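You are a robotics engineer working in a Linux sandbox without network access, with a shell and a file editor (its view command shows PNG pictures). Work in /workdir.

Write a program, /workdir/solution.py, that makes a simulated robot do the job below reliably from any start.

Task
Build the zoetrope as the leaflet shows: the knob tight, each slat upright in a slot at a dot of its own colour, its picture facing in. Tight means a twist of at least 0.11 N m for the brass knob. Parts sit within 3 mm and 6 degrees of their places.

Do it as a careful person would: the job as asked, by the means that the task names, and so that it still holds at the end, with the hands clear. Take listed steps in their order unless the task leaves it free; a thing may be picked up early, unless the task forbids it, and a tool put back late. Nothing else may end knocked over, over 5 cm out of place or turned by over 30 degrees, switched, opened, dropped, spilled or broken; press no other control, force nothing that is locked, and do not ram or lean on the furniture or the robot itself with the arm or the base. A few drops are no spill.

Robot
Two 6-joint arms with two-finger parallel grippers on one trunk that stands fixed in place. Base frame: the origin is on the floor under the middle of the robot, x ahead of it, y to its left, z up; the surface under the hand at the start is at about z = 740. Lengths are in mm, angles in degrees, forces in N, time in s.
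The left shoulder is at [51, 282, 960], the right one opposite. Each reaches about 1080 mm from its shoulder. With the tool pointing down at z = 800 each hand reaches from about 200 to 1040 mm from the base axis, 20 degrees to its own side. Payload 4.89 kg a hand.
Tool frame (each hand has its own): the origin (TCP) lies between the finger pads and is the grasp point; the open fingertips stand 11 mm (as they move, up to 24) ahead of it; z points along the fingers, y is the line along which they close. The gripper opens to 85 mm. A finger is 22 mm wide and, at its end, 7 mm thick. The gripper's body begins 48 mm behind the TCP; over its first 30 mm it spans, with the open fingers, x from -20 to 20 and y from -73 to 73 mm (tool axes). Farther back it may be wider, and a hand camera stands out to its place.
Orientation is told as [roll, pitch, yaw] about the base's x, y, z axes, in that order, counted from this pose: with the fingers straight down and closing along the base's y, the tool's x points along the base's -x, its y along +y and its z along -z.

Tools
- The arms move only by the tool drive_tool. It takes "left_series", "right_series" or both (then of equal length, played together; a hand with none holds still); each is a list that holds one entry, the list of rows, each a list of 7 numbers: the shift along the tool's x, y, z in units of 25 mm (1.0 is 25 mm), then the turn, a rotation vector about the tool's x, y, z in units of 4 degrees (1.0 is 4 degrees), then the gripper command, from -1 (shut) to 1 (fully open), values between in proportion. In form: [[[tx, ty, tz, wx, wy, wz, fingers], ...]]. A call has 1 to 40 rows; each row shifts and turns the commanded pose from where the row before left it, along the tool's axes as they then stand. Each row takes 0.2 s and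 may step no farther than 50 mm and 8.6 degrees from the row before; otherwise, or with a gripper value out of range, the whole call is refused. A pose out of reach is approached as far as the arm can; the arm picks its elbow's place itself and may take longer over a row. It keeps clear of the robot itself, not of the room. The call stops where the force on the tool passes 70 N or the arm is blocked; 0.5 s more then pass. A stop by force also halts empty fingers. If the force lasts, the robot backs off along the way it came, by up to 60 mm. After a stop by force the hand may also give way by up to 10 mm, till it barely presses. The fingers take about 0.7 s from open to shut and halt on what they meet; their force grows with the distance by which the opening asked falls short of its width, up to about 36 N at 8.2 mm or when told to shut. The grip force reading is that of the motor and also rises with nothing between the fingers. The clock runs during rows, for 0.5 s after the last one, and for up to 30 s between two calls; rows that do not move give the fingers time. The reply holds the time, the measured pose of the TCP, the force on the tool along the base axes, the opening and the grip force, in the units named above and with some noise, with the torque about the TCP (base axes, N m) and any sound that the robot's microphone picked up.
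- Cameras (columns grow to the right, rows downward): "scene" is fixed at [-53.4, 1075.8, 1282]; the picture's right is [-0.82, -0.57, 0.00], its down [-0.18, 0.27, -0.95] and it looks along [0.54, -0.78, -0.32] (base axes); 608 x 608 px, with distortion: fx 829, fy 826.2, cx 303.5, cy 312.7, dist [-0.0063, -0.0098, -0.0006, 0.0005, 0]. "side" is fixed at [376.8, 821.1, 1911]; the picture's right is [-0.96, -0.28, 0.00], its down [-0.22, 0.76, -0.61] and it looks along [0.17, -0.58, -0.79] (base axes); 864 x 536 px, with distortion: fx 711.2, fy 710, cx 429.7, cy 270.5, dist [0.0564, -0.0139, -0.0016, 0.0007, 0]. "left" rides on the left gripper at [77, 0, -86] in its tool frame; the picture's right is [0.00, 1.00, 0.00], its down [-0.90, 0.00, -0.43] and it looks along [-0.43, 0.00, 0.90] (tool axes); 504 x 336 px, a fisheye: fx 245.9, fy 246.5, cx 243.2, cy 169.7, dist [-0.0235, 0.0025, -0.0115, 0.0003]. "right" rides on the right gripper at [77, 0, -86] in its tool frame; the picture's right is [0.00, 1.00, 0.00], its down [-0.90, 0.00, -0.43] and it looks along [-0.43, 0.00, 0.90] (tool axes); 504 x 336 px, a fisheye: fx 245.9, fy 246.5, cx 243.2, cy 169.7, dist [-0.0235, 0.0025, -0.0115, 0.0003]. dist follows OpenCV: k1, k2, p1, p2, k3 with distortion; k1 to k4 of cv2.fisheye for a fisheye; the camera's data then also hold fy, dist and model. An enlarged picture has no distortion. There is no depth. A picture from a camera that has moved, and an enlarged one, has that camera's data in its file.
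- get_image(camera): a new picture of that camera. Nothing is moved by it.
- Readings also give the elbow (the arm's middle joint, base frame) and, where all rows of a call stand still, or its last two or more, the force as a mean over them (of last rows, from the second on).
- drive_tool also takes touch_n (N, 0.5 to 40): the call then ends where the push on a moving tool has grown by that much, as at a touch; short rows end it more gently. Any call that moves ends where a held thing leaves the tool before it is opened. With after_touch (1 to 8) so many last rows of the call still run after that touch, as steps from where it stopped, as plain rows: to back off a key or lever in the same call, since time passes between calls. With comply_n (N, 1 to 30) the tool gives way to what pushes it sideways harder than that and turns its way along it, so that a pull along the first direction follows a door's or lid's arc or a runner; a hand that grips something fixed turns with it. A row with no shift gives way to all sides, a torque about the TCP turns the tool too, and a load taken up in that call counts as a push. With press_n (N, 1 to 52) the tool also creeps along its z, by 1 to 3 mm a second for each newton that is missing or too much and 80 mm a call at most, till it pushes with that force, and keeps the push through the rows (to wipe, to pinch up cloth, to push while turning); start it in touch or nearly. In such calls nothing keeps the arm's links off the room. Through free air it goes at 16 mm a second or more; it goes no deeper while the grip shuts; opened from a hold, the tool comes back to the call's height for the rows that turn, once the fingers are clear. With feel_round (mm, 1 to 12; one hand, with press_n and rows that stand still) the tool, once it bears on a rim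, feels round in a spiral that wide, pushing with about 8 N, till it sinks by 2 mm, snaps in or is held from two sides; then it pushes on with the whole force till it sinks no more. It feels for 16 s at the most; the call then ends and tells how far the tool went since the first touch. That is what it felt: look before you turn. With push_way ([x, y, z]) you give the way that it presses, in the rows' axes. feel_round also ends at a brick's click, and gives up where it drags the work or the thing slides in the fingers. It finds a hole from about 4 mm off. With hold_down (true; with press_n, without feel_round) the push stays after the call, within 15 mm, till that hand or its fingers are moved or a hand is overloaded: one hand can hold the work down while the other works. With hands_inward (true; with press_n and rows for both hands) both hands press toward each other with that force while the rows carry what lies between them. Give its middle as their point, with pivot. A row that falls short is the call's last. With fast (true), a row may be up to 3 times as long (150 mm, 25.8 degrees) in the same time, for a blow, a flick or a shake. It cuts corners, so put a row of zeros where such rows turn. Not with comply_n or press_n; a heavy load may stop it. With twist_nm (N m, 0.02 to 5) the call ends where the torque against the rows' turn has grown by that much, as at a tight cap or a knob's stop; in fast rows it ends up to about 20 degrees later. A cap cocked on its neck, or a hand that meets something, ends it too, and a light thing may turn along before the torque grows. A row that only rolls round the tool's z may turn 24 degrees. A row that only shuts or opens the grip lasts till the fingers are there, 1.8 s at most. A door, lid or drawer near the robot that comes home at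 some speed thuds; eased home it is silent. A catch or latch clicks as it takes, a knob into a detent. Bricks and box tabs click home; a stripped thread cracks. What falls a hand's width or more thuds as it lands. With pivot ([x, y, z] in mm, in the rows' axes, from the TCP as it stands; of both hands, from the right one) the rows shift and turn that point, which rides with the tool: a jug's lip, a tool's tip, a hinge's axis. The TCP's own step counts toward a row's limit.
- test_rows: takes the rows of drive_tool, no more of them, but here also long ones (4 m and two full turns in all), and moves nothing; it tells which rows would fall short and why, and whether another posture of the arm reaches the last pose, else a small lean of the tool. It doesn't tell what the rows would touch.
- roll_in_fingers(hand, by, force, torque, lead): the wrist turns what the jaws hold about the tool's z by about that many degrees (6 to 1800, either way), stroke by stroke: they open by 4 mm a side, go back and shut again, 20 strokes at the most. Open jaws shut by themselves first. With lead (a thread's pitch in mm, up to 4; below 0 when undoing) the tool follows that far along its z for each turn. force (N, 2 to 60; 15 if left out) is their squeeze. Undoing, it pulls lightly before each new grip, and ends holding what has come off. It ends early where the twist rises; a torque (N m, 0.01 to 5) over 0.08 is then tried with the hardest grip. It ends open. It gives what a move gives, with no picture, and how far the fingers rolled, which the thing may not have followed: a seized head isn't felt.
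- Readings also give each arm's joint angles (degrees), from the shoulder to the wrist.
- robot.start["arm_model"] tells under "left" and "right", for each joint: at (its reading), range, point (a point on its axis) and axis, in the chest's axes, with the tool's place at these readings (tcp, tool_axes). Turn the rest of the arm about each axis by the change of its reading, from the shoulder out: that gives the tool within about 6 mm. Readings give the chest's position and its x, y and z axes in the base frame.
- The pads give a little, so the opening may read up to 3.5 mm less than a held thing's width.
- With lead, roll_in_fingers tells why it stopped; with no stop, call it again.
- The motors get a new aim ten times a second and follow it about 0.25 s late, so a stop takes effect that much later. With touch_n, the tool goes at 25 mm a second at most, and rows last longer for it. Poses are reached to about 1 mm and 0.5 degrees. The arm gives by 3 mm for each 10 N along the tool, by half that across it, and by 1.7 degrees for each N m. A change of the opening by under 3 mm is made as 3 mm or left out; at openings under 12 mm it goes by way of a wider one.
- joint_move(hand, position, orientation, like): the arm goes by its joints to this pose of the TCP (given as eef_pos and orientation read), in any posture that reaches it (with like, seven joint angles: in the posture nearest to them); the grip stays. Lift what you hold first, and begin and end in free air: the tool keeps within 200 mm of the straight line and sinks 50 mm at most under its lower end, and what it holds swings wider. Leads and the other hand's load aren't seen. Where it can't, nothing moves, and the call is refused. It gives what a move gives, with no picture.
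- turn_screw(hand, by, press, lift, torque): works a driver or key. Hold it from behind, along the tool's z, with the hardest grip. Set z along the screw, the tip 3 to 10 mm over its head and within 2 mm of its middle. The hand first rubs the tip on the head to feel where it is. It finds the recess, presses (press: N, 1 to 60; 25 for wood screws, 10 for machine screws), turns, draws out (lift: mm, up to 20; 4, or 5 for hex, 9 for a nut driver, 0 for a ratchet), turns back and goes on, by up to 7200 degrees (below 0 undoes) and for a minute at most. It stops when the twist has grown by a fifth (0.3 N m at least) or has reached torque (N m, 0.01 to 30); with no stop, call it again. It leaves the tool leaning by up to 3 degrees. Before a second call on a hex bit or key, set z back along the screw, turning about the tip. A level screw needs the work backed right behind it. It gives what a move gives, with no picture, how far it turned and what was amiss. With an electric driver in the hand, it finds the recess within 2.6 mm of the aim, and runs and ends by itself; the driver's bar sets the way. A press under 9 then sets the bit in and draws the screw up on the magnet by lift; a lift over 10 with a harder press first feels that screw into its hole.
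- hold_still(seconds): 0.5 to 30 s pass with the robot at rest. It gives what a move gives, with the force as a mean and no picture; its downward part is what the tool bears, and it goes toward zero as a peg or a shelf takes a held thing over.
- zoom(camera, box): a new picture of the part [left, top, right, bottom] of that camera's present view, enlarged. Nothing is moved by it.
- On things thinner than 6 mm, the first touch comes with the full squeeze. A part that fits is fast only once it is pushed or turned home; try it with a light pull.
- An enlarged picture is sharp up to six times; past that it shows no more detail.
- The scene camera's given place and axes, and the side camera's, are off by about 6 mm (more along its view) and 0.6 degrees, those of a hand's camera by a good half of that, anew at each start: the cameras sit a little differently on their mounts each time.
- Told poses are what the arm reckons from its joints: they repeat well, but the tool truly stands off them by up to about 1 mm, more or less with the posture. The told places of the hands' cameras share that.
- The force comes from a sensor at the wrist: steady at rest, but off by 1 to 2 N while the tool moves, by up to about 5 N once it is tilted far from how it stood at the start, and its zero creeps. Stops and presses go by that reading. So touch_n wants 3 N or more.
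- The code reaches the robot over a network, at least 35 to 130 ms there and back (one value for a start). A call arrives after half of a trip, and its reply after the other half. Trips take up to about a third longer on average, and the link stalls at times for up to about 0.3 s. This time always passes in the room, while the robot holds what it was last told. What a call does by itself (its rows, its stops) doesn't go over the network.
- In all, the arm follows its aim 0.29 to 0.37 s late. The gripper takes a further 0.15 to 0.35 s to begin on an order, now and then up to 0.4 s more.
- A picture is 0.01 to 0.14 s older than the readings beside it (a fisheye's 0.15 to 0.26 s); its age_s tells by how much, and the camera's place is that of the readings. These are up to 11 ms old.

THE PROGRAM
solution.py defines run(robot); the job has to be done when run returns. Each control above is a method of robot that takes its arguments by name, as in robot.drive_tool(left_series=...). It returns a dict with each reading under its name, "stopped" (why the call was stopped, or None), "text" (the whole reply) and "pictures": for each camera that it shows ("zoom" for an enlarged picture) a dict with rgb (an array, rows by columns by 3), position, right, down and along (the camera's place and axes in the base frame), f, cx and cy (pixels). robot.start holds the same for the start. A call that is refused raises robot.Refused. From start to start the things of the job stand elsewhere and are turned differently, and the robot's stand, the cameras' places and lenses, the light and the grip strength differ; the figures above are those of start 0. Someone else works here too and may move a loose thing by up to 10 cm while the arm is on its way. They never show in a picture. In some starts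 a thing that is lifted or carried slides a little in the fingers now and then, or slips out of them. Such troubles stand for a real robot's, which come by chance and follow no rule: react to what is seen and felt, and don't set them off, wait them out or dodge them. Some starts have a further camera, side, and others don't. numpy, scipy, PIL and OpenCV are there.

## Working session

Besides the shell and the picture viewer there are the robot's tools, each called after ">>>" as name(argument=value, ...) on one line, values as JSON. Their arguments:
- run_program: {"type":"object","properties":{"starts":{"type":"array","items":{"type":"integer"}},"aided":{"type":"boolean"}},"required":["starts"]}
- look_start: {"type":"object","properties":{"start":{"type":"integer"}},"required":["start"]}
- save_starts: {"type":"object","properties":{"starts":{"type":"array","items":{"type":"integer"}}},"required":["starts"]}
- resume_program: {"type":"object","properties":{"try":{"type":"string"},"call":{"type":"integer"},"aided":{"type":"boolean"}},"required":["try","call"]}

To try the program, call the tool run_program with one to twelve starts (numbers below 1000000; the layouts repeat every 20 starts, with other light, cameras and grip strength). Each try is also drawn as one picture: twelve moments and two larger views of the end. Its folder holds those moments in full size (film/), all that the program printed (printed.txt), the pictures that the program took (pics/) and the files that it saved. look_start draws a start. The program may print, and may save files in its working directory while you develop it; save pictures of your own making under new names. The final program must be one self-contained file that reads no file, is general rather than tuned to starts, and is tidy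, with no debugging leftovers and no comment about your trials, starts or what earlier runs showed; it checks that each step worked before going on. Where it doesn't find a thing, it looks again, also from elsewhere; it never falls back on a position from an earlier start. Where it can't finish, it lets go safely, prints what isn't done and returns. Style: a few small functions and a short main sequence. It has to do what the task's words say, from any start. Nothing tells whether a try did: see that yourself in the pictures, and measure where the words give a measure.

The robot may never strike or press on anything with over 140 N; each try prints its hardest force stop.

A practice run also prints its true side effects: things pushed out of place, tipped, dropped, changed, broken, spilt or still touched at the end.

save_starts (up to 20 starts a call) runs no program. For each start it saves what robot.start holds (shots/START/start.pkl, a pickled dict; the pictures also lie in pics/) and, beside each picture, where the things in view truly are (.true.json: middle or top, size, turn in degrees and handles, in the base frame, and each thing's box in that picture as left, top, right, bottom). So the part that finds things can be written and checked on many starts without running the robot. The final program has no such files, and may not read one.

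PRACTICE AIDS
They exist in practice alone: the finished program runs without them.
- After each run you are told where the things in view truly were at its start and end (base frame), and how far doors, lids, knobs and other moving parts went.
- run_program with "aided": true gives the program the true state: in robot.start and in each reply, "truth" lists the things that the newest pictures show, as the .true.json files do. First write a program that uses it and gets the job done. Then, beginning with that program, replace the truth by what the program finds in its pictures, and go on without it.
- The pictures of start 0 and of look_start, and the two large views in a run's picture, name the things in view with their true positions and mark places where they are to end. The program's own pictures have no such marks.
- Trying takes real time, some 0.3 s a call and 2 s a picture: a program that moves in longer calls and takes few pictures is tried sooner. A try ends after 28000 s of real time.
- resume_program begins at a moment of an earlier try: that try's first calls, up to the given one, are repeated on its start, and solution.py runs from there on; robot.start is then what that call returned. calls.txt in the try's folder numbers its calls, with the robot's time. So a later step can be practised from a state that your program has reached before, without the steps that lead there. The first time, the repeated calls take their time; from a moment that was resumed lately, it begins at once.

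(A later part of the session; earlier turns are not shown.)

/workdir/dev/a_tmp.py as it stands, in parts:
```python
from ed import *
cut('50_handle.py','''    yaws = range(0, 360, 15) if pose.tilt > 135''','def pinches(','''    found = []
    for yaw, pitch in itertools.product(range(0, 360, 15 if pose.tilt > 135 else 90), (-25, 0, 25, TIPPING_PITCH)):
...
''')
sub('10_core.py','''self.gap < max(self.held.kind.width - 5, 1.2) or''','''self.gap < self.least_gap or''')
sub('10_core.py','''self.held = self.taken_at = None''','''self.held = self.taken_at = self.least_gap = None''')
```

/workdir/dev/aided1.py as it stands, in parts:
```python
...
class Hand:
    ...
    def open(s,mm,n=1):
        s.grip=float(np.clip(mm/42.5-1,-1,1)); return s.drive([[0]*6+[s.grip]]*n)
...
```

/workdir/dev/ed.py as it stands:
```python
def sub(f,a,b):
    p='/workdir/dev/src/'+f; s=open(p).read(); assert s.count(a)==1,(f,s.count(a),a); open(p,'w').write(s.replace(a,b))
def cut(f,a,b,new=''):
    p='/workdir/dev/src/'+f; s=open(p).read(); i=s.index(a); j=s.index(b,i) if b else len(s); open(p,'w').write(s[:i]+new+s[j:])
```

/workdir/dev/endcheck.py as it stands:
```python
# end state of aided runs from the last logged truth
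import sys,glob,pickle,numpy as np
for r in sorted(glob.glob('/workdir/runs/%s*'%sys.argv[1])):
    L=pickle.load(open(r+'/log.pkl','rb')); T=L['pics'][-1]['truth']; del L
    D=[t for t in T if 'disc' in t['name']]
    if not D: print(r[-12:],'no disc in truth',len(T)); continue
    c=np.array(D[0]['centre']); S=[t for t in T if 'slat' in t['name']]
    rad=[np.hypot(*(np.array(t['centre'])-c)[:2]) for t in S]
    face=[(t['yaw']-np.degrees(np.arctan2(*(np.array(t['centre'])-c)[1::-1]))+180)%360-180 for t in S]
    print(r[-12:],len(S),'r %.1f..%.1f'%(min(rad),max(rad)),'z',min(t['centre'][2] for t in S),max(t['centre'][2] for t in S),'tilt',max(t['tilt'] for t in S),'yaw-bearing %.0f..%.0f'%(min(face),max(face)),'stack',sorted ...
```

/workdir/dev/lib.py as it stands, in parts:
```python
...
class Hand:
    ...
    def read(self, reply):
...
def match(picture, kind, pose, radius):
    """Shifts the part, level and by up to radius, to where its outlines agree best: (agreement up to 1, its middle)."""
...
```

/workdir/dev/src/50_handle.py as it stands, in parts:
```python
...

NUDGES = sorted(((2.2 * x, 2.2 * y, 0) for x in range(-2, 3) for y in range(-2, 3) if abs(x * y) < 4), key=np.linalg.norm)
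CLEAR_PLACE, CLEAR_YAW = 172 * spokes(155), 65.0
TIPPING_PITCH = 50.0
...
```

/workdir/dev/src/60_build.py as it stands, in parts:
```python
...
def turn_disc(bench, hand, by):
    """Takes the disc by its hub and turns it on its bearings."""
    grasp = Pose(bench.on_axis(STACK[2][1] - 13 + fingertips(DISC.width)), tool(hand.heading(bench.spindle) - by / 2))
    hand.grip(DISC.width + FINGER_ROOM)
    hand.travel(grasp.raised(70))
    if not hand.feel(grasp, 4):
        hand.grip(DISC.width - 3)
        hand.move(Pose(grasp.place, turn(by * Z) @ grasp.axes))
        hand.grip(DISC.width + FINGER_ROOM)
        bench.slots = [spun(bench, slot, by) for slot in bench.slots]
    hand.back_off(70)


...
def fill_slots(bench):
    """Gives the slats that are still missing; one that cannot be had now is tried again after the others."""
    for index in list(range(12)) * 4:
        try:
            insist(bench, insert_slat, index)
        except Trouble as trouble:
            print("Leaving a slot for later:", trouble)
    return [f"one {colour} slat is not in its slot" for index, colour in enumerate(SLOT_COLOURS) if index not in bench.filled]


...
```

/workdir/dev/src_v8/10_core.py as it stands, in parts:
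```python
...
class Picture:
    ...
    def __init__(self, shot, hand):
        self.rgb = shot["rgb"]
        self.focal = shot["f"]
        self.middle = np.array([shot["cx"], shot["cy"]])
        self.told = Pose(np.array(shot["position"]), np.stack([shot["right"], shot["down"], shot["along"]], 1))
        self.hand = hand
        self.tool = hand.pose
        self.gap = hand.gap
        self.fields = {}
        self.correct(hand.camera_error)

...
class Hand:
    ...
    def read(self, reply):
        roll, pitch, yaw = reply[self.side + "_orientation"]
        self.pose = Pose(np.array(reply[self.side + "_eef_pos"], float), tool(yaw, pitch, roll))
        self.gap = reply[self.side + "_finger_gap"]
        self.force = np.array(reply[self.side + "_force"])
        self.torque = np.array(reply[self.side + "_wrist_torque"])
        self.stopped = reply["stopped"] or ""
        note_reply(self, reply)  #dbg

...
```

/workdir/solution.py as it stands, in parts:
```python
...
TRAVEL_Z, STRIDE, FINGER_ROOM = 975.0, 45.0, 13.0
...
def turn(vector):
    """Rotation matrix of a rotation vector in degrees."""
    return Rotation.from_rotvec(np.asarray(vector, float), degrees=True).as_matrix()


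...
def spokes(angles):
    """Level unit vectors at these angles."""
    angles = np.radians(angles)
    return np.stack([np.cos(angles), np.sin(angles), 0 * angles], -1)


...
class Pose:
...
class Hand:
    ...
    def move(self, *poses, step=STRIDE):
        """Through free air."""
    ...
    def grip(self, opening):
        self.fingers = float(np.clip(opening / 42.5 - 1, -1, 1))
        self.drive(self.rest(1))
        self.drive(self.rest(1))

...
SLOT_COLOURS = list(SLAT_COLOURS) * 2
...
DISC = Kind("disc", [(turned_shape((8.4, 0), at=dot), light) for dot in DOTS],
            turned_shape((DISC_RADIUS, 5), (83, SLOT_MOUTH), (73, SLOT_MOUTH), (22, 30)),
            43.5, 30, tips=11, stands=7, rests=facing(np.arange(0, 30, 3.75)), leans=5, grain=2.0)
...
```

View /tmp/m.png

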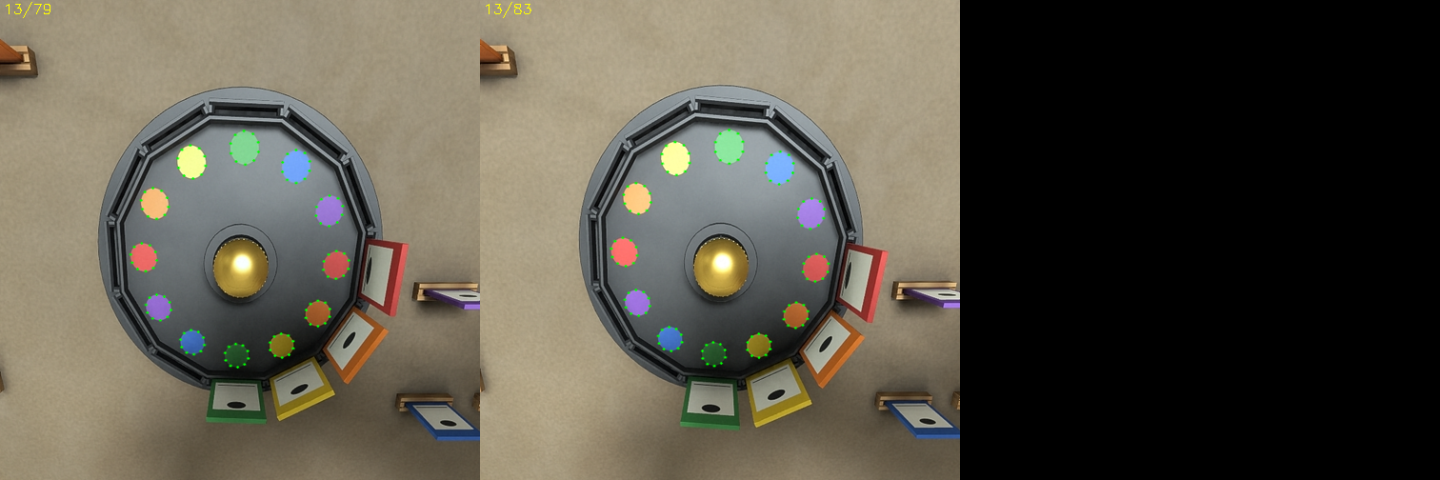

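```bash
cd /workdir/dev && python - <<'E'
import glob,re,collections
C=collections.Counter(); ex=[]
for r in sorted(glob.glob('/workdir/runs/02[0-9]_*')):
    try: t=open(r+'/debug.txt').read().split('\n')
    except: continue
    seq=[]
    for l in t:
        m=re.match(r'\S+ sunk (\w+ slat|\w+) \((.*?), (.*?), 0\) (\S+) of',l)
        if m: seq.append((m.group(1),float(m.group(2)),float(m.group(3)),float(m.group(4))))
        elif seq and not l.split()[1:2]==['.']:
            k='slat' if 'slat' in seq[0][0] else seq[0][0]; C[k,min(len(seq),8)]+=1
            if len(seq)>2 and k=='slat': ex.append((r[-11:],len(seq),[(s[1],s[2],round(s[3],1)) for s in seq[:5]],seq[-1][1:]))
            seq=[]
print(sorted(C.items()))
for e in ex: print(*e)
E
grep "sunk blue" ../runs/026_start113/debug.txt | head -21 | awk '{print $5,$6,$8}' | tr '\n' ' '; echo; grep "sunk orange" ../runs/026_start113/debug.txt | sed -n 2,22p | awk '{print $5,$6,$8}' | tr '\n' ' '
```

```text
[(('bearing', 1), 127), (('bearing', 2), 1), (('collar', 1), 65), (('disc', 1), 64), (('disc', 8), 2), (('knob', 1), 56), (('knob', 3), 1), (('knob', 4), 2), (('knob', 8), 9), (('slat', 1), 618), (('slat', 2), 32), (('slat', 3), 6), (('slat', 4), 16), (('slat', 5), 2), (('slat', 6), 1), (('slat', 8), 14), (('washer', 1), 64)]
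020_start42 4 [(0.0, 0.0, 9.3), (-2.2, 0.0, 9.3), (0.0, -2.2, -2.8), (0.0, 0.0, 9.4)] (0.0, 0.0, 9.4)
020_start42 4 [(0.0, 0.0, 6.3), (-2.2, 0.0, 6.5), (0.0, -2.2, -5.5), (-2.2, 0.0, 6.7)] (-2.2, 0.0, 6.7)
020_start42 4 [(0.0, 0.0, 8.7), (-2.2, 0.0, 9.2), (0.0, -2.2, -2.8), (-2.2, 0.0, 9.3)] (-2.2, 0.0, 9.3)
020_start46 16 [(0.0, 0.0, 9.4), (-2.2, 0.0, 9.5), (0.0, -2.2, -1.9), (-2.2, 0.0, 0.2), (0.0, 2.2, -1.8)] (-2.2, 0.0, 7.1)
020_start46 4 [(0.0, 0.0, 7.5), (-2.2, 0.0, 8.0), (0.0, -2.2, -3.7), (-2.2, 0.0, 8.0)] (-2.2, 0.0, 8.0)
020_start47 5 [(0.0, 0.0, 7.4), (-2.2, 0.0, -0.8), (0.0, 0.0, -2.6), (0.0, -2.2, -4.5), (0.0, 0.0, 7.6)] (0.0, 0.0, 7.6)
020_start51 3 [(0.0, 0.0, 9.1), (-2.2, 0.0, -1.5), (0.0, 0.0, 9.0)] (0.0, 0.0, 9.0)
020_start59 3 [(0.0, 0.0, 3.7), (-2.2, 0.0, -6.1), (0.0, 0.0, 3.6)] (0.0, 0.0, 3.6)
021_start24 3 [(0.0, 0.0, 1.7), (-2.2, 0.0, 2.7), (0.0, -2.2, 13.5)] (0.0, -2.2, 13.5)
022_start24 4 [(0.0, 0.0, 0.9), (-2.2, 0.0, 0.8), (0.0, -2.2, 0.7), (0.0, 2.2, 12.7)] (0.0, 2.2, 12.7)
022_start24 3 [(0.0, 0.0, 2.7), (-2.2, 0.0, 2.8), (0.0, -2.2, 13.7)] (0.0, -2.2, 13.7)
022_start24 4 [(0.0, 0.0, 2.2), (-2.2, 0.0, 2.6), (0.0, -2.2, 2.1), (0.0, 2.2, 14.0)] (0.0, 2.2, 14.0)
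022_start25 21 [(0.0, 0.0, -0.9), (-2.2, 0.0, -1.7), (0.0, -2.2, -1.9), (0.0, 2.2, -1.1), (2.2, 0.0, -1.6)] (4.4, 2.2, -0.2)
022_start25 21 [(0.0, 0.0, -0.3), (-2.2, 0.0, -0.3), (0.0, -2.2, -0.3), (0.0, 2.2, -0.4), (2.2, 0.0, -0.4)] (4.4, 2.2, -0.39)
022_start25 21 [(0.0, 0.0, 0.1), (-2.2, 0.0, 0.1), (0.0, -2.2, 0.2), (0.0, 2.2, -0.3), (2.2, 0.0, -0.1)] (4.4, 2.2, -0.3)
022_start25 21 [(0.0, 0.0, -0.1), (-2.2, 0.0, -0.3), (0.0, -2.2, -0.1), (0.0, 2.2, -0.3), (2.2, 0.0, -0.3)] (4.4, 2.2, -0.49)
022_start25 21 [(0.0, 0.0, 0.1), (-2.2, 0.0, 0.0), (0.0, -2.2, 0.3), (0.0, 2.2, 0.1), (2.2, 0.0, 0.3)] (4.4, 2.2, 0.2)
022_start49 6 [(0.0, 0.0, -4.8), (-2.2, 0.0, -4.5), (0.0, -2.2, -16.1), (-2.2, 0.0, -14.4), (0.0, 2.2, -16.5)] (0.0, 0.0, -4.1)
022_start56 3 [(0.0, 0.0, -45.7), (-2.2, 0.0, -45.4), (0.0, -2.2, 17.5)] (0.0, -2.2, 17.47)
022_start56 21 [(0.0, 0.0, -1.3), (-2.2, 0.0, -0.9), (0.0, -2.2, -1.1), (0.0, 2.2, -0.9), (2.2, 0.0, -0.8)] (4.4, 2.2, -0.53)
022_start56 21 [(0.0, 0.0, -0.2), (-2.2, 0.0, -0.2), (0.0, -2.2, -0.2), (0.0, 2.2, -0.4), (2.2, 0.0, -0.3)] (4.4, 2.2, -0.2)
022_start56 21 [(0.0, 0.0, 0.2), (-2.2, 0.0, -0.2), (0.0, -2.2, 0.1), (0.0, 2.2, -0.0), (2.2, 0.0, -0.0)] (4.4, 2.2, 0.2)
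022_start56 21 [(0.0, 0.0, -0.2), (-2.2, 0.0, 0.1), (0.0, -2.2, 0.1), (0.0, 2.2, -0.2), (2.2, 0.0, 0.1)] (4.4, 2.2, 0.01)
022_start56 21 [(0.0, 0.0, -2.8), (-2.2, 0.0, -2.6), (0.0, -2.2, -2.3), (0.0, 2.2, -2.4), (2.2, 0.0, -2.3)] (4.4, 2.2, -2.4)
023_start63 4 [(0.0, 0.0, 1.9), (-2.2, 0.0, 3.3), (0.0, -2.2, 2.5), (0.0, 2.2, 14.5)] (0.0, 2.2, 14.5)
023_start68 4 [(0.0, 0.0, 2.2), (-2.2, 0.0, 2.1), (0.0, -2.2, 2.4), (0.0, 2.2, 14.0)] (0.0, 2.2, 14.03)
023_start69 4 [(0.0, 0.0, -5.9), (-2.2, 0.0, -5.5), (0.0, -2.2, -17.0), (-2.2, 0.0, -5.4)] (-2.2, 0.0, -5.4)
023_start73 4 [(0.0, 0.0, -5.6), (-2.2, 0.0, -5.4), (0.0, -2.2, -17.3), (-2.2, 0.0, -5.2)] (-2.2, 0.0, -5.2)
025_start79 17 [(0.0, 0.0, 1.4), (-2.2, 0.0, 1.8), (0.0, -2.2, 1.6), (0.0, 2.2, 1.9), (2.2, 0.0, 1.8)] (0.0, 4.4, 2.0)
025_start80 4 [(0.0, 0.0, -4.2), (-2.2, 0.0, -4.6), (0.0, -2.2, -16.1), (0.0, 0.0, -4.2)] (0.0, 0.0, -4.2)
025_start80 5 [(0.0, 0.0, 3.5), (-2.2, 0.0, 3.0), (0.0, -2.2, 2.2), (0.0, 2.2, 1.9), (2.2, 0.0, 13.8)] (2.2, 0.0, 13.85)
025_start82 4 [(0.0, 0.0, -0.9), (-2.2, 0.0, -2.2), (0.0, -2.2, -2.3), (0.0, 2.2, 9.6)] (0.0, 2.2, 9.6)
025_start82 4 [(0.0, 0.0, -2.3), (-2.2, 0.0, -1.3), (0.0, -2.2, -2.5), (0.0, 2.2, 9.6)] (0.0, 2.2, 9.6)
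025_start82 3 [(0.0, 0.0, -1.0), (-2.2, 0.0, -1.2), (0.0, -2.2, 10.1)] (0.0, -2.2, 10.1)
025_start88 4 [(0.0, 0.0, 0.4), (-2.2, 0.0, 0.8), (0.0, -2.2, -10.6), (-2.2, 0.0, 1.3)] (-2.2, 0.0, 1.3)
26_start113 21 [(0.0, 0.0, 2.6), (-2.2, 0.0, 2.8), (0.0, -2.2, 1.4), (0.0, 2.2, 1.2), (2.2, 0.0, 2.5)] (4.4, 2.2, 2.1)
26_start113 21 [(0.0, 0.0, 1.3), (-2.2, 0.0, 3.4), (0.0, -2.2, 1.8), (0.0, 2.2, 1.7), (2.2, 0.0, 2.2)] (4.4, 2.2, 2.4)
26_start119 4 [(0.0, 0.0, -4.2), (-2.2, 0.0, -4.0), (0.0, -2.2, -15.8), (-2.2, 0.0, -3.9)] (-2.2, 0.0, -3.9)
26_start121 4 [(0.0, 0.0, 1.0), (-2.2, 0.0, 1.2), (0.0, -2.2, -9.6), (-2.2, 0.0, 1.3)] (-2.2, 0.0, 1.3)
(0.0, 0.0, 2.6 (-2.2, 0.0, 2.8 (0.0, -2.2, 1.4 (0.0, 2.2, 1.2 (2.2, 0.0, 2.5 (-2.2, -2.2, 1.5 (-2.2, 2.2, 5.4 (2.2, -2.2, 1.6 (2.2, 2.2, 1.4 (-4.4, 0.0, 2.8 (0.0, -4.4, 2.0 (0.0, 4.4, 1.5 (4.4, 0.0, 1.9 (-4.4, -2.2, 2.0 (-4.4, 2.2, 1.9 (-2.2, -4.4, 2.2 (-2.2, 4.4, 1.7 (2.2, -4.4, 2.3 (2.2, 4.4, 2.1 (4.4, -2.2, 2.1 (4.4, 2.2, 2.1 
(0.0, 0.0, 1.3 (-2.2, 0.0, 3.4 (0.0, -2.2, 1.8 (0.0, 2.2, 1.7 (2.2, 0.0, 2.2 (-2.2, -2.2, 2.2 (-2.2, 2.2, 1.9 (2.2, -2.2, 2.5 (2.2, 2.2, 2.2 (-4.4, 0.0, 3.6 (0.0, -4.4, 2.6 (0.0, 4.4, 2.1 (4.4, 0.0, 2.7 (-4.4, -2.2, 2.6 (-4.4, 2.2, 2.2 (-2.2, -4.4, 2.8 (-2.2, 4.4, 2.3 (2.2, -4.4, 2.6 (2.2, 4.4, 2.3 (4.4, -2.2, 2.5 (4.4, 2.2, 2.4 
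```

```bash
cd /workdir/dev && python - <<'E'
import glob,re
for r in sorted(glob.glob('/workdir/runs/02[0-9]_*')):
    try: t=open(r+'/debug.txt').read().split('\n')
    except: continue
    seq=[]
    for l in t:
        m=re.match(r'\S+ sunk (\w+ slat|\w+) \((.*?), (.*?), 0\) (\S+) of',l)
        if m: seq.append((m.group(1),float(m.group(2)),float(m.group(3)),float(m.group(4))))
        elif seq and not l.split()[1:2]==['.']:
            if len(seq)>4 and 'slat' not in seq[0][0]: print(r[-11:],seq[0][0],len(seq),[round(s[3],1) for s in seq[:5]],seq[-1][1:],l[:70])
            seq=[]
E
cp -r src src_v9; python - <<'E'
from ed import *
cut('50_handle.py','NUDGES = ','CLEAR_PLACE, CLEAR_YAW','''NUDGES = [(0, 0, 0)] + [tuple(radius * spokes(first + quarter)) for radius, first in ((2.2, 180), (1.5, 45), (3.1, 45), (4.4, 0))
                        for quarter in (0, 90, 270, 180)]
''')
E
python build.py --final && awk 'length>125{print FILENAME": "FNR": "length}' ../solution.py; wc -l ../solution.py; grep -n "dbg\|note_\|truth\|open(" ../solution.py
```

```text
023_start64 knob 21 [-1.5, -1.3, -1.2, -1.1, -1.0] (4.4, 2.2, -1.03) 989.9 TROUBLE set_knob the knob did not go into its place
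023_start64 knob 21 [-2.6, -2.6, -2.6, -2.6, -2.6] (4.4, 2.2, -2.57) 1210.5 TROUBLE set_knob the knob did not go into its place
023_start64 knob 21 [-1.9, -1.8, -1.9, -2.0, -1.8] (4.4, 2.2, -1.61) 1484.5 TROUBLE set_knob the knob did not go into its place
023_start64 knob 21 [-2.4, -2.5, -2.5, -2.3, -2.2] (4.4, 2.2, -2.49) 1711.3 TROUBLE set_knob the knob did not go into its place
023_start64 knob 21 [-2.3, -2.3, -2.2, -2.1, -2.2] (4.4, 2.2, -2.4) 1938.9 TROUBLE set_knob the knob did not go into its place
023_start64 knob 21 [-2.2, -2.2, -1.9, -2.2, -2.1] (4.4, 2.2, -2.08) 2166.2 TROUBLE set_knob the knob did not go into its place
023_start64 knob 31 [-1.9, -1.9, -1.9, -2.0, -2.0] (4.4, 2.2, -5.14) 2470.0 TROUBLE set_knob the knob did not go into its place
024_start26 knob 10 [-4.2, -4.2, -4.1, -4.0, -4.0] (-4.4, 0.0, -0.91) 1277.0 rolled 150.0 13.45 the grip shut on nothing
024_start52 knob 10 [-6.2, -4.9, -6.4, -6.3, -6.3] (-4.4, 0.0, -3.07) 1126.8 rolled 150.0 15.6 the grip shut on nothing
025_start85 disc 21 [-4.1, -3.8, -4.4, -4.0, -4.4] (4.4, 2.2, -3.71) 948.7 TROUBLE thread the disc did not go into its place
025_start85 disc 21 [-4.5, -4.1, -4.6, -4.4, -4.9] (4.4, 2.2, -4.47) 1287.0 TROUBLE thread the disc did not go into its place
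../solution.py: 991: 129
../solution.py: 1464: 126
1489 ../solution.py
```

```bash
cd /workdir/dev && python - <<'E'
from ed import *
cut('50_handle.py','NUDGES = ','CLEAR_PLACE, CLEAR_YAW','''NUDGE_RINGS = [(2.2, 180), (1.5, 45), (3.1, 45), (4.4, 0)]
NUDGES = [(0, 0, 0)] + [tuple(radius * spokes(first + by)) for radius, first in NUDGE_RINGS for by in (0, 90, 270, 180)]
''')
sub('60_build.py','''    return [f"one {colour} slat is not in its slot" for index, colour in enumerate(SLOT_COLOURS) if index not in bench.filled]''','''    return [f"one {SLOT_COLOURS[index]} slat is not in its slot" for index in range(12) if index not in bench.filled]''')
sub('10_core.py','''        self.hand = hand
        self.tool = hand.pose
        self.gap = hand.gap
''','''        self.hand, self.tool, self.gap = hand, hand.pose, hand.gap  #dbg
''')
sub('10_core.py','''        self.force = np.array(reply[self.side + "_force"])
''','''        self.force = np.array(reply[self.side + "_force"])  #dbg
''')
E
cat > lint.py <<'E'
import ast,builtins,collections,re
s=open('/workdir/solution.py').read(); t=ast.parse(s)
st=collections.Counter(); ld=collections.Counter(); ast_=collections.Counter(); ald=collections.Counter()
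for n in ast.walk(t):
    if isinstance(n,ast.Name): (ld if isinstance(n.ctx,ast.Load) else st)[n.id]+=1
    elif isinstance(n,(ast.FunctionDef,ast.ClassDef)): st[n.name]+=1
    elif isinstance(n,ast.arg): st[n.arg]+=1
    elif isinstance(n,ast.alias): st[(n.asname or n.name)]+=1
    elif isinstance(n,ast.ExceptHandler) and n.name: st[n.name]+=1
    elif isinstance(n,ast.Attribute): (ald if isinstance(n.ctx,ast.Load) else ast_)[n.attr]+=1
print('undefined',[k for k in ld if k not in st and not hasattr(builtins,k)])
print('unused',[k for k in st if k not in ld and k not in ald])
print('unused attrs',[k for k in ast_ if k not in ald])
for f in ast.walk(t):
    if isinstance(f,ast.FunctionDef):
        S={n.id for n in ast.walk(f) if isinstance(n,ast.Name) and isinstance(n.ctx,ast.Store)}|{a.arg for a in f.args.args}
        L={n.id for n in ast.walk(f) if isinstance(n,ast.Name) and isinstance(n.ctx,ast.Load)}
        if S-L-{'_','self'}: print('unused local',f.name,S-L-{'_','self'})
print('long',[(i+1,len(l)) for i,l in enumerate(s.split('\n')) if len(l)>125],'lines',s.count('\n'))
print('longest functions',sorted(((f.end_lineno-f.lineno+1,f.name) for f in ast.walk(t) if isinstance(f,ast.FunctionDef)),reverse=True)[:5])
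E
python build.py --final && python lint.py && cd .. && python -c "
import solution; print([tuple(round(float(v),1) for v in n) for n in solution.NUDGES])" && tail -32 solution.py; rm -rf __pycache__
```

```text
undefined []
unused ['__call__', '__matmul__', '__str__', '_']
unused attrs []
long [] lines 1485
longest functions [(31, 'lower_into'), (24, 'solve'), (23, 'stand_aside'), (22, 'insert_slat'), (21, 'grab')]
[(0.0, 0.0, 0.0), (-2.2, 0.0, 0.0), (-0.0, -2.2, 0.0), (0.0, 2.2, 0.0), (2.2, -0.0, 0.0), (1.1, 1.1, 0.0), (-1.1, 1.1, 0.0), (1.1, -1.1, 0.0), (-1.1, -1.1, 0.0), (2.2, 2.2, 0.0), (-2.2, 2.2, 0.0), (2.2, -2.2, 0.0), (-2.2, -2.2, 0.0), (4.4, 0.0, 0.0), (0.0, 4.4, 0.0), (-0.0, -4.4, 0.0), (-4.4, 0.0, 0.0)]
    """Gives the slats that are still missing; one that cannot be had now is tried again after the others."""
    for index in list(range(12)) * 4:
        try:
            insist(bench, insert_slat, index)
        except Trouble as trouble:
            print("Leaving a slot for later:", trouble)
    return [f"one {SLOT_COLOURS[index]} slat is not in its slot" for index in range(12) if index not in bench.filled]


def build(bench):
    """Gives what is amiss."""
    insist(bench, find_base)
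    insist(bench, calibrate_on, bench.left, BEARING)
    insist(bench, calibrate_on, bench.right, DISC)
    for kind, top in STACK:
        hand, off = insist(bench, thread, kind, top)
        press_home(hand, kind, off)
    return insist(bench, fit_knob) + fill_slots(bench)


def run(robot):
    bench = Bench(robot)
    try:
        amiss = build(bench)
    except Trouble as trouble:
        amiss = [f"{trouble}, so the later steps were left out"]
    print("Not done: " + "; ".join(amiss) if amiss else "The zoetrope is built.")
    for hand in (bench.left, bench.right):
        try:
            hand.park()
        except Trouble as trouble:
            print("While clearing the hands:", trouble)
```

```bash
cd /workdir/dev && python - <<'E'
from ed import *
sub('60_build.py','''        hand.move(Pose(grasp.place, turn(by * Z) @ grasp.axes))
        hand.grip(DISC.width + FINGER_ROOM)
''','''        try:
            hand.move(Pose(grasp.place, turn(by * Z) @ grasp.axes))
        finally:
            hand.grip(DISC.width + FINGER_ROOM)
''')
E
python build.py --final && python lint.py && cp ../solution.py final_v10.py && md5sum ../solution.py
```

```text
undefined []
unused ['__call__', '__matmul__', '__str__', '_']
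unused attrs []
long [] lines 1487
longest functions [(31, 'lower_into'), (24, 'solve'), (23, 'stand_aside'), (22, 'insert_slat'), (21, 'grab')]
8772a603f2f253d81eec1956bd65bf63  ../solution.py
```

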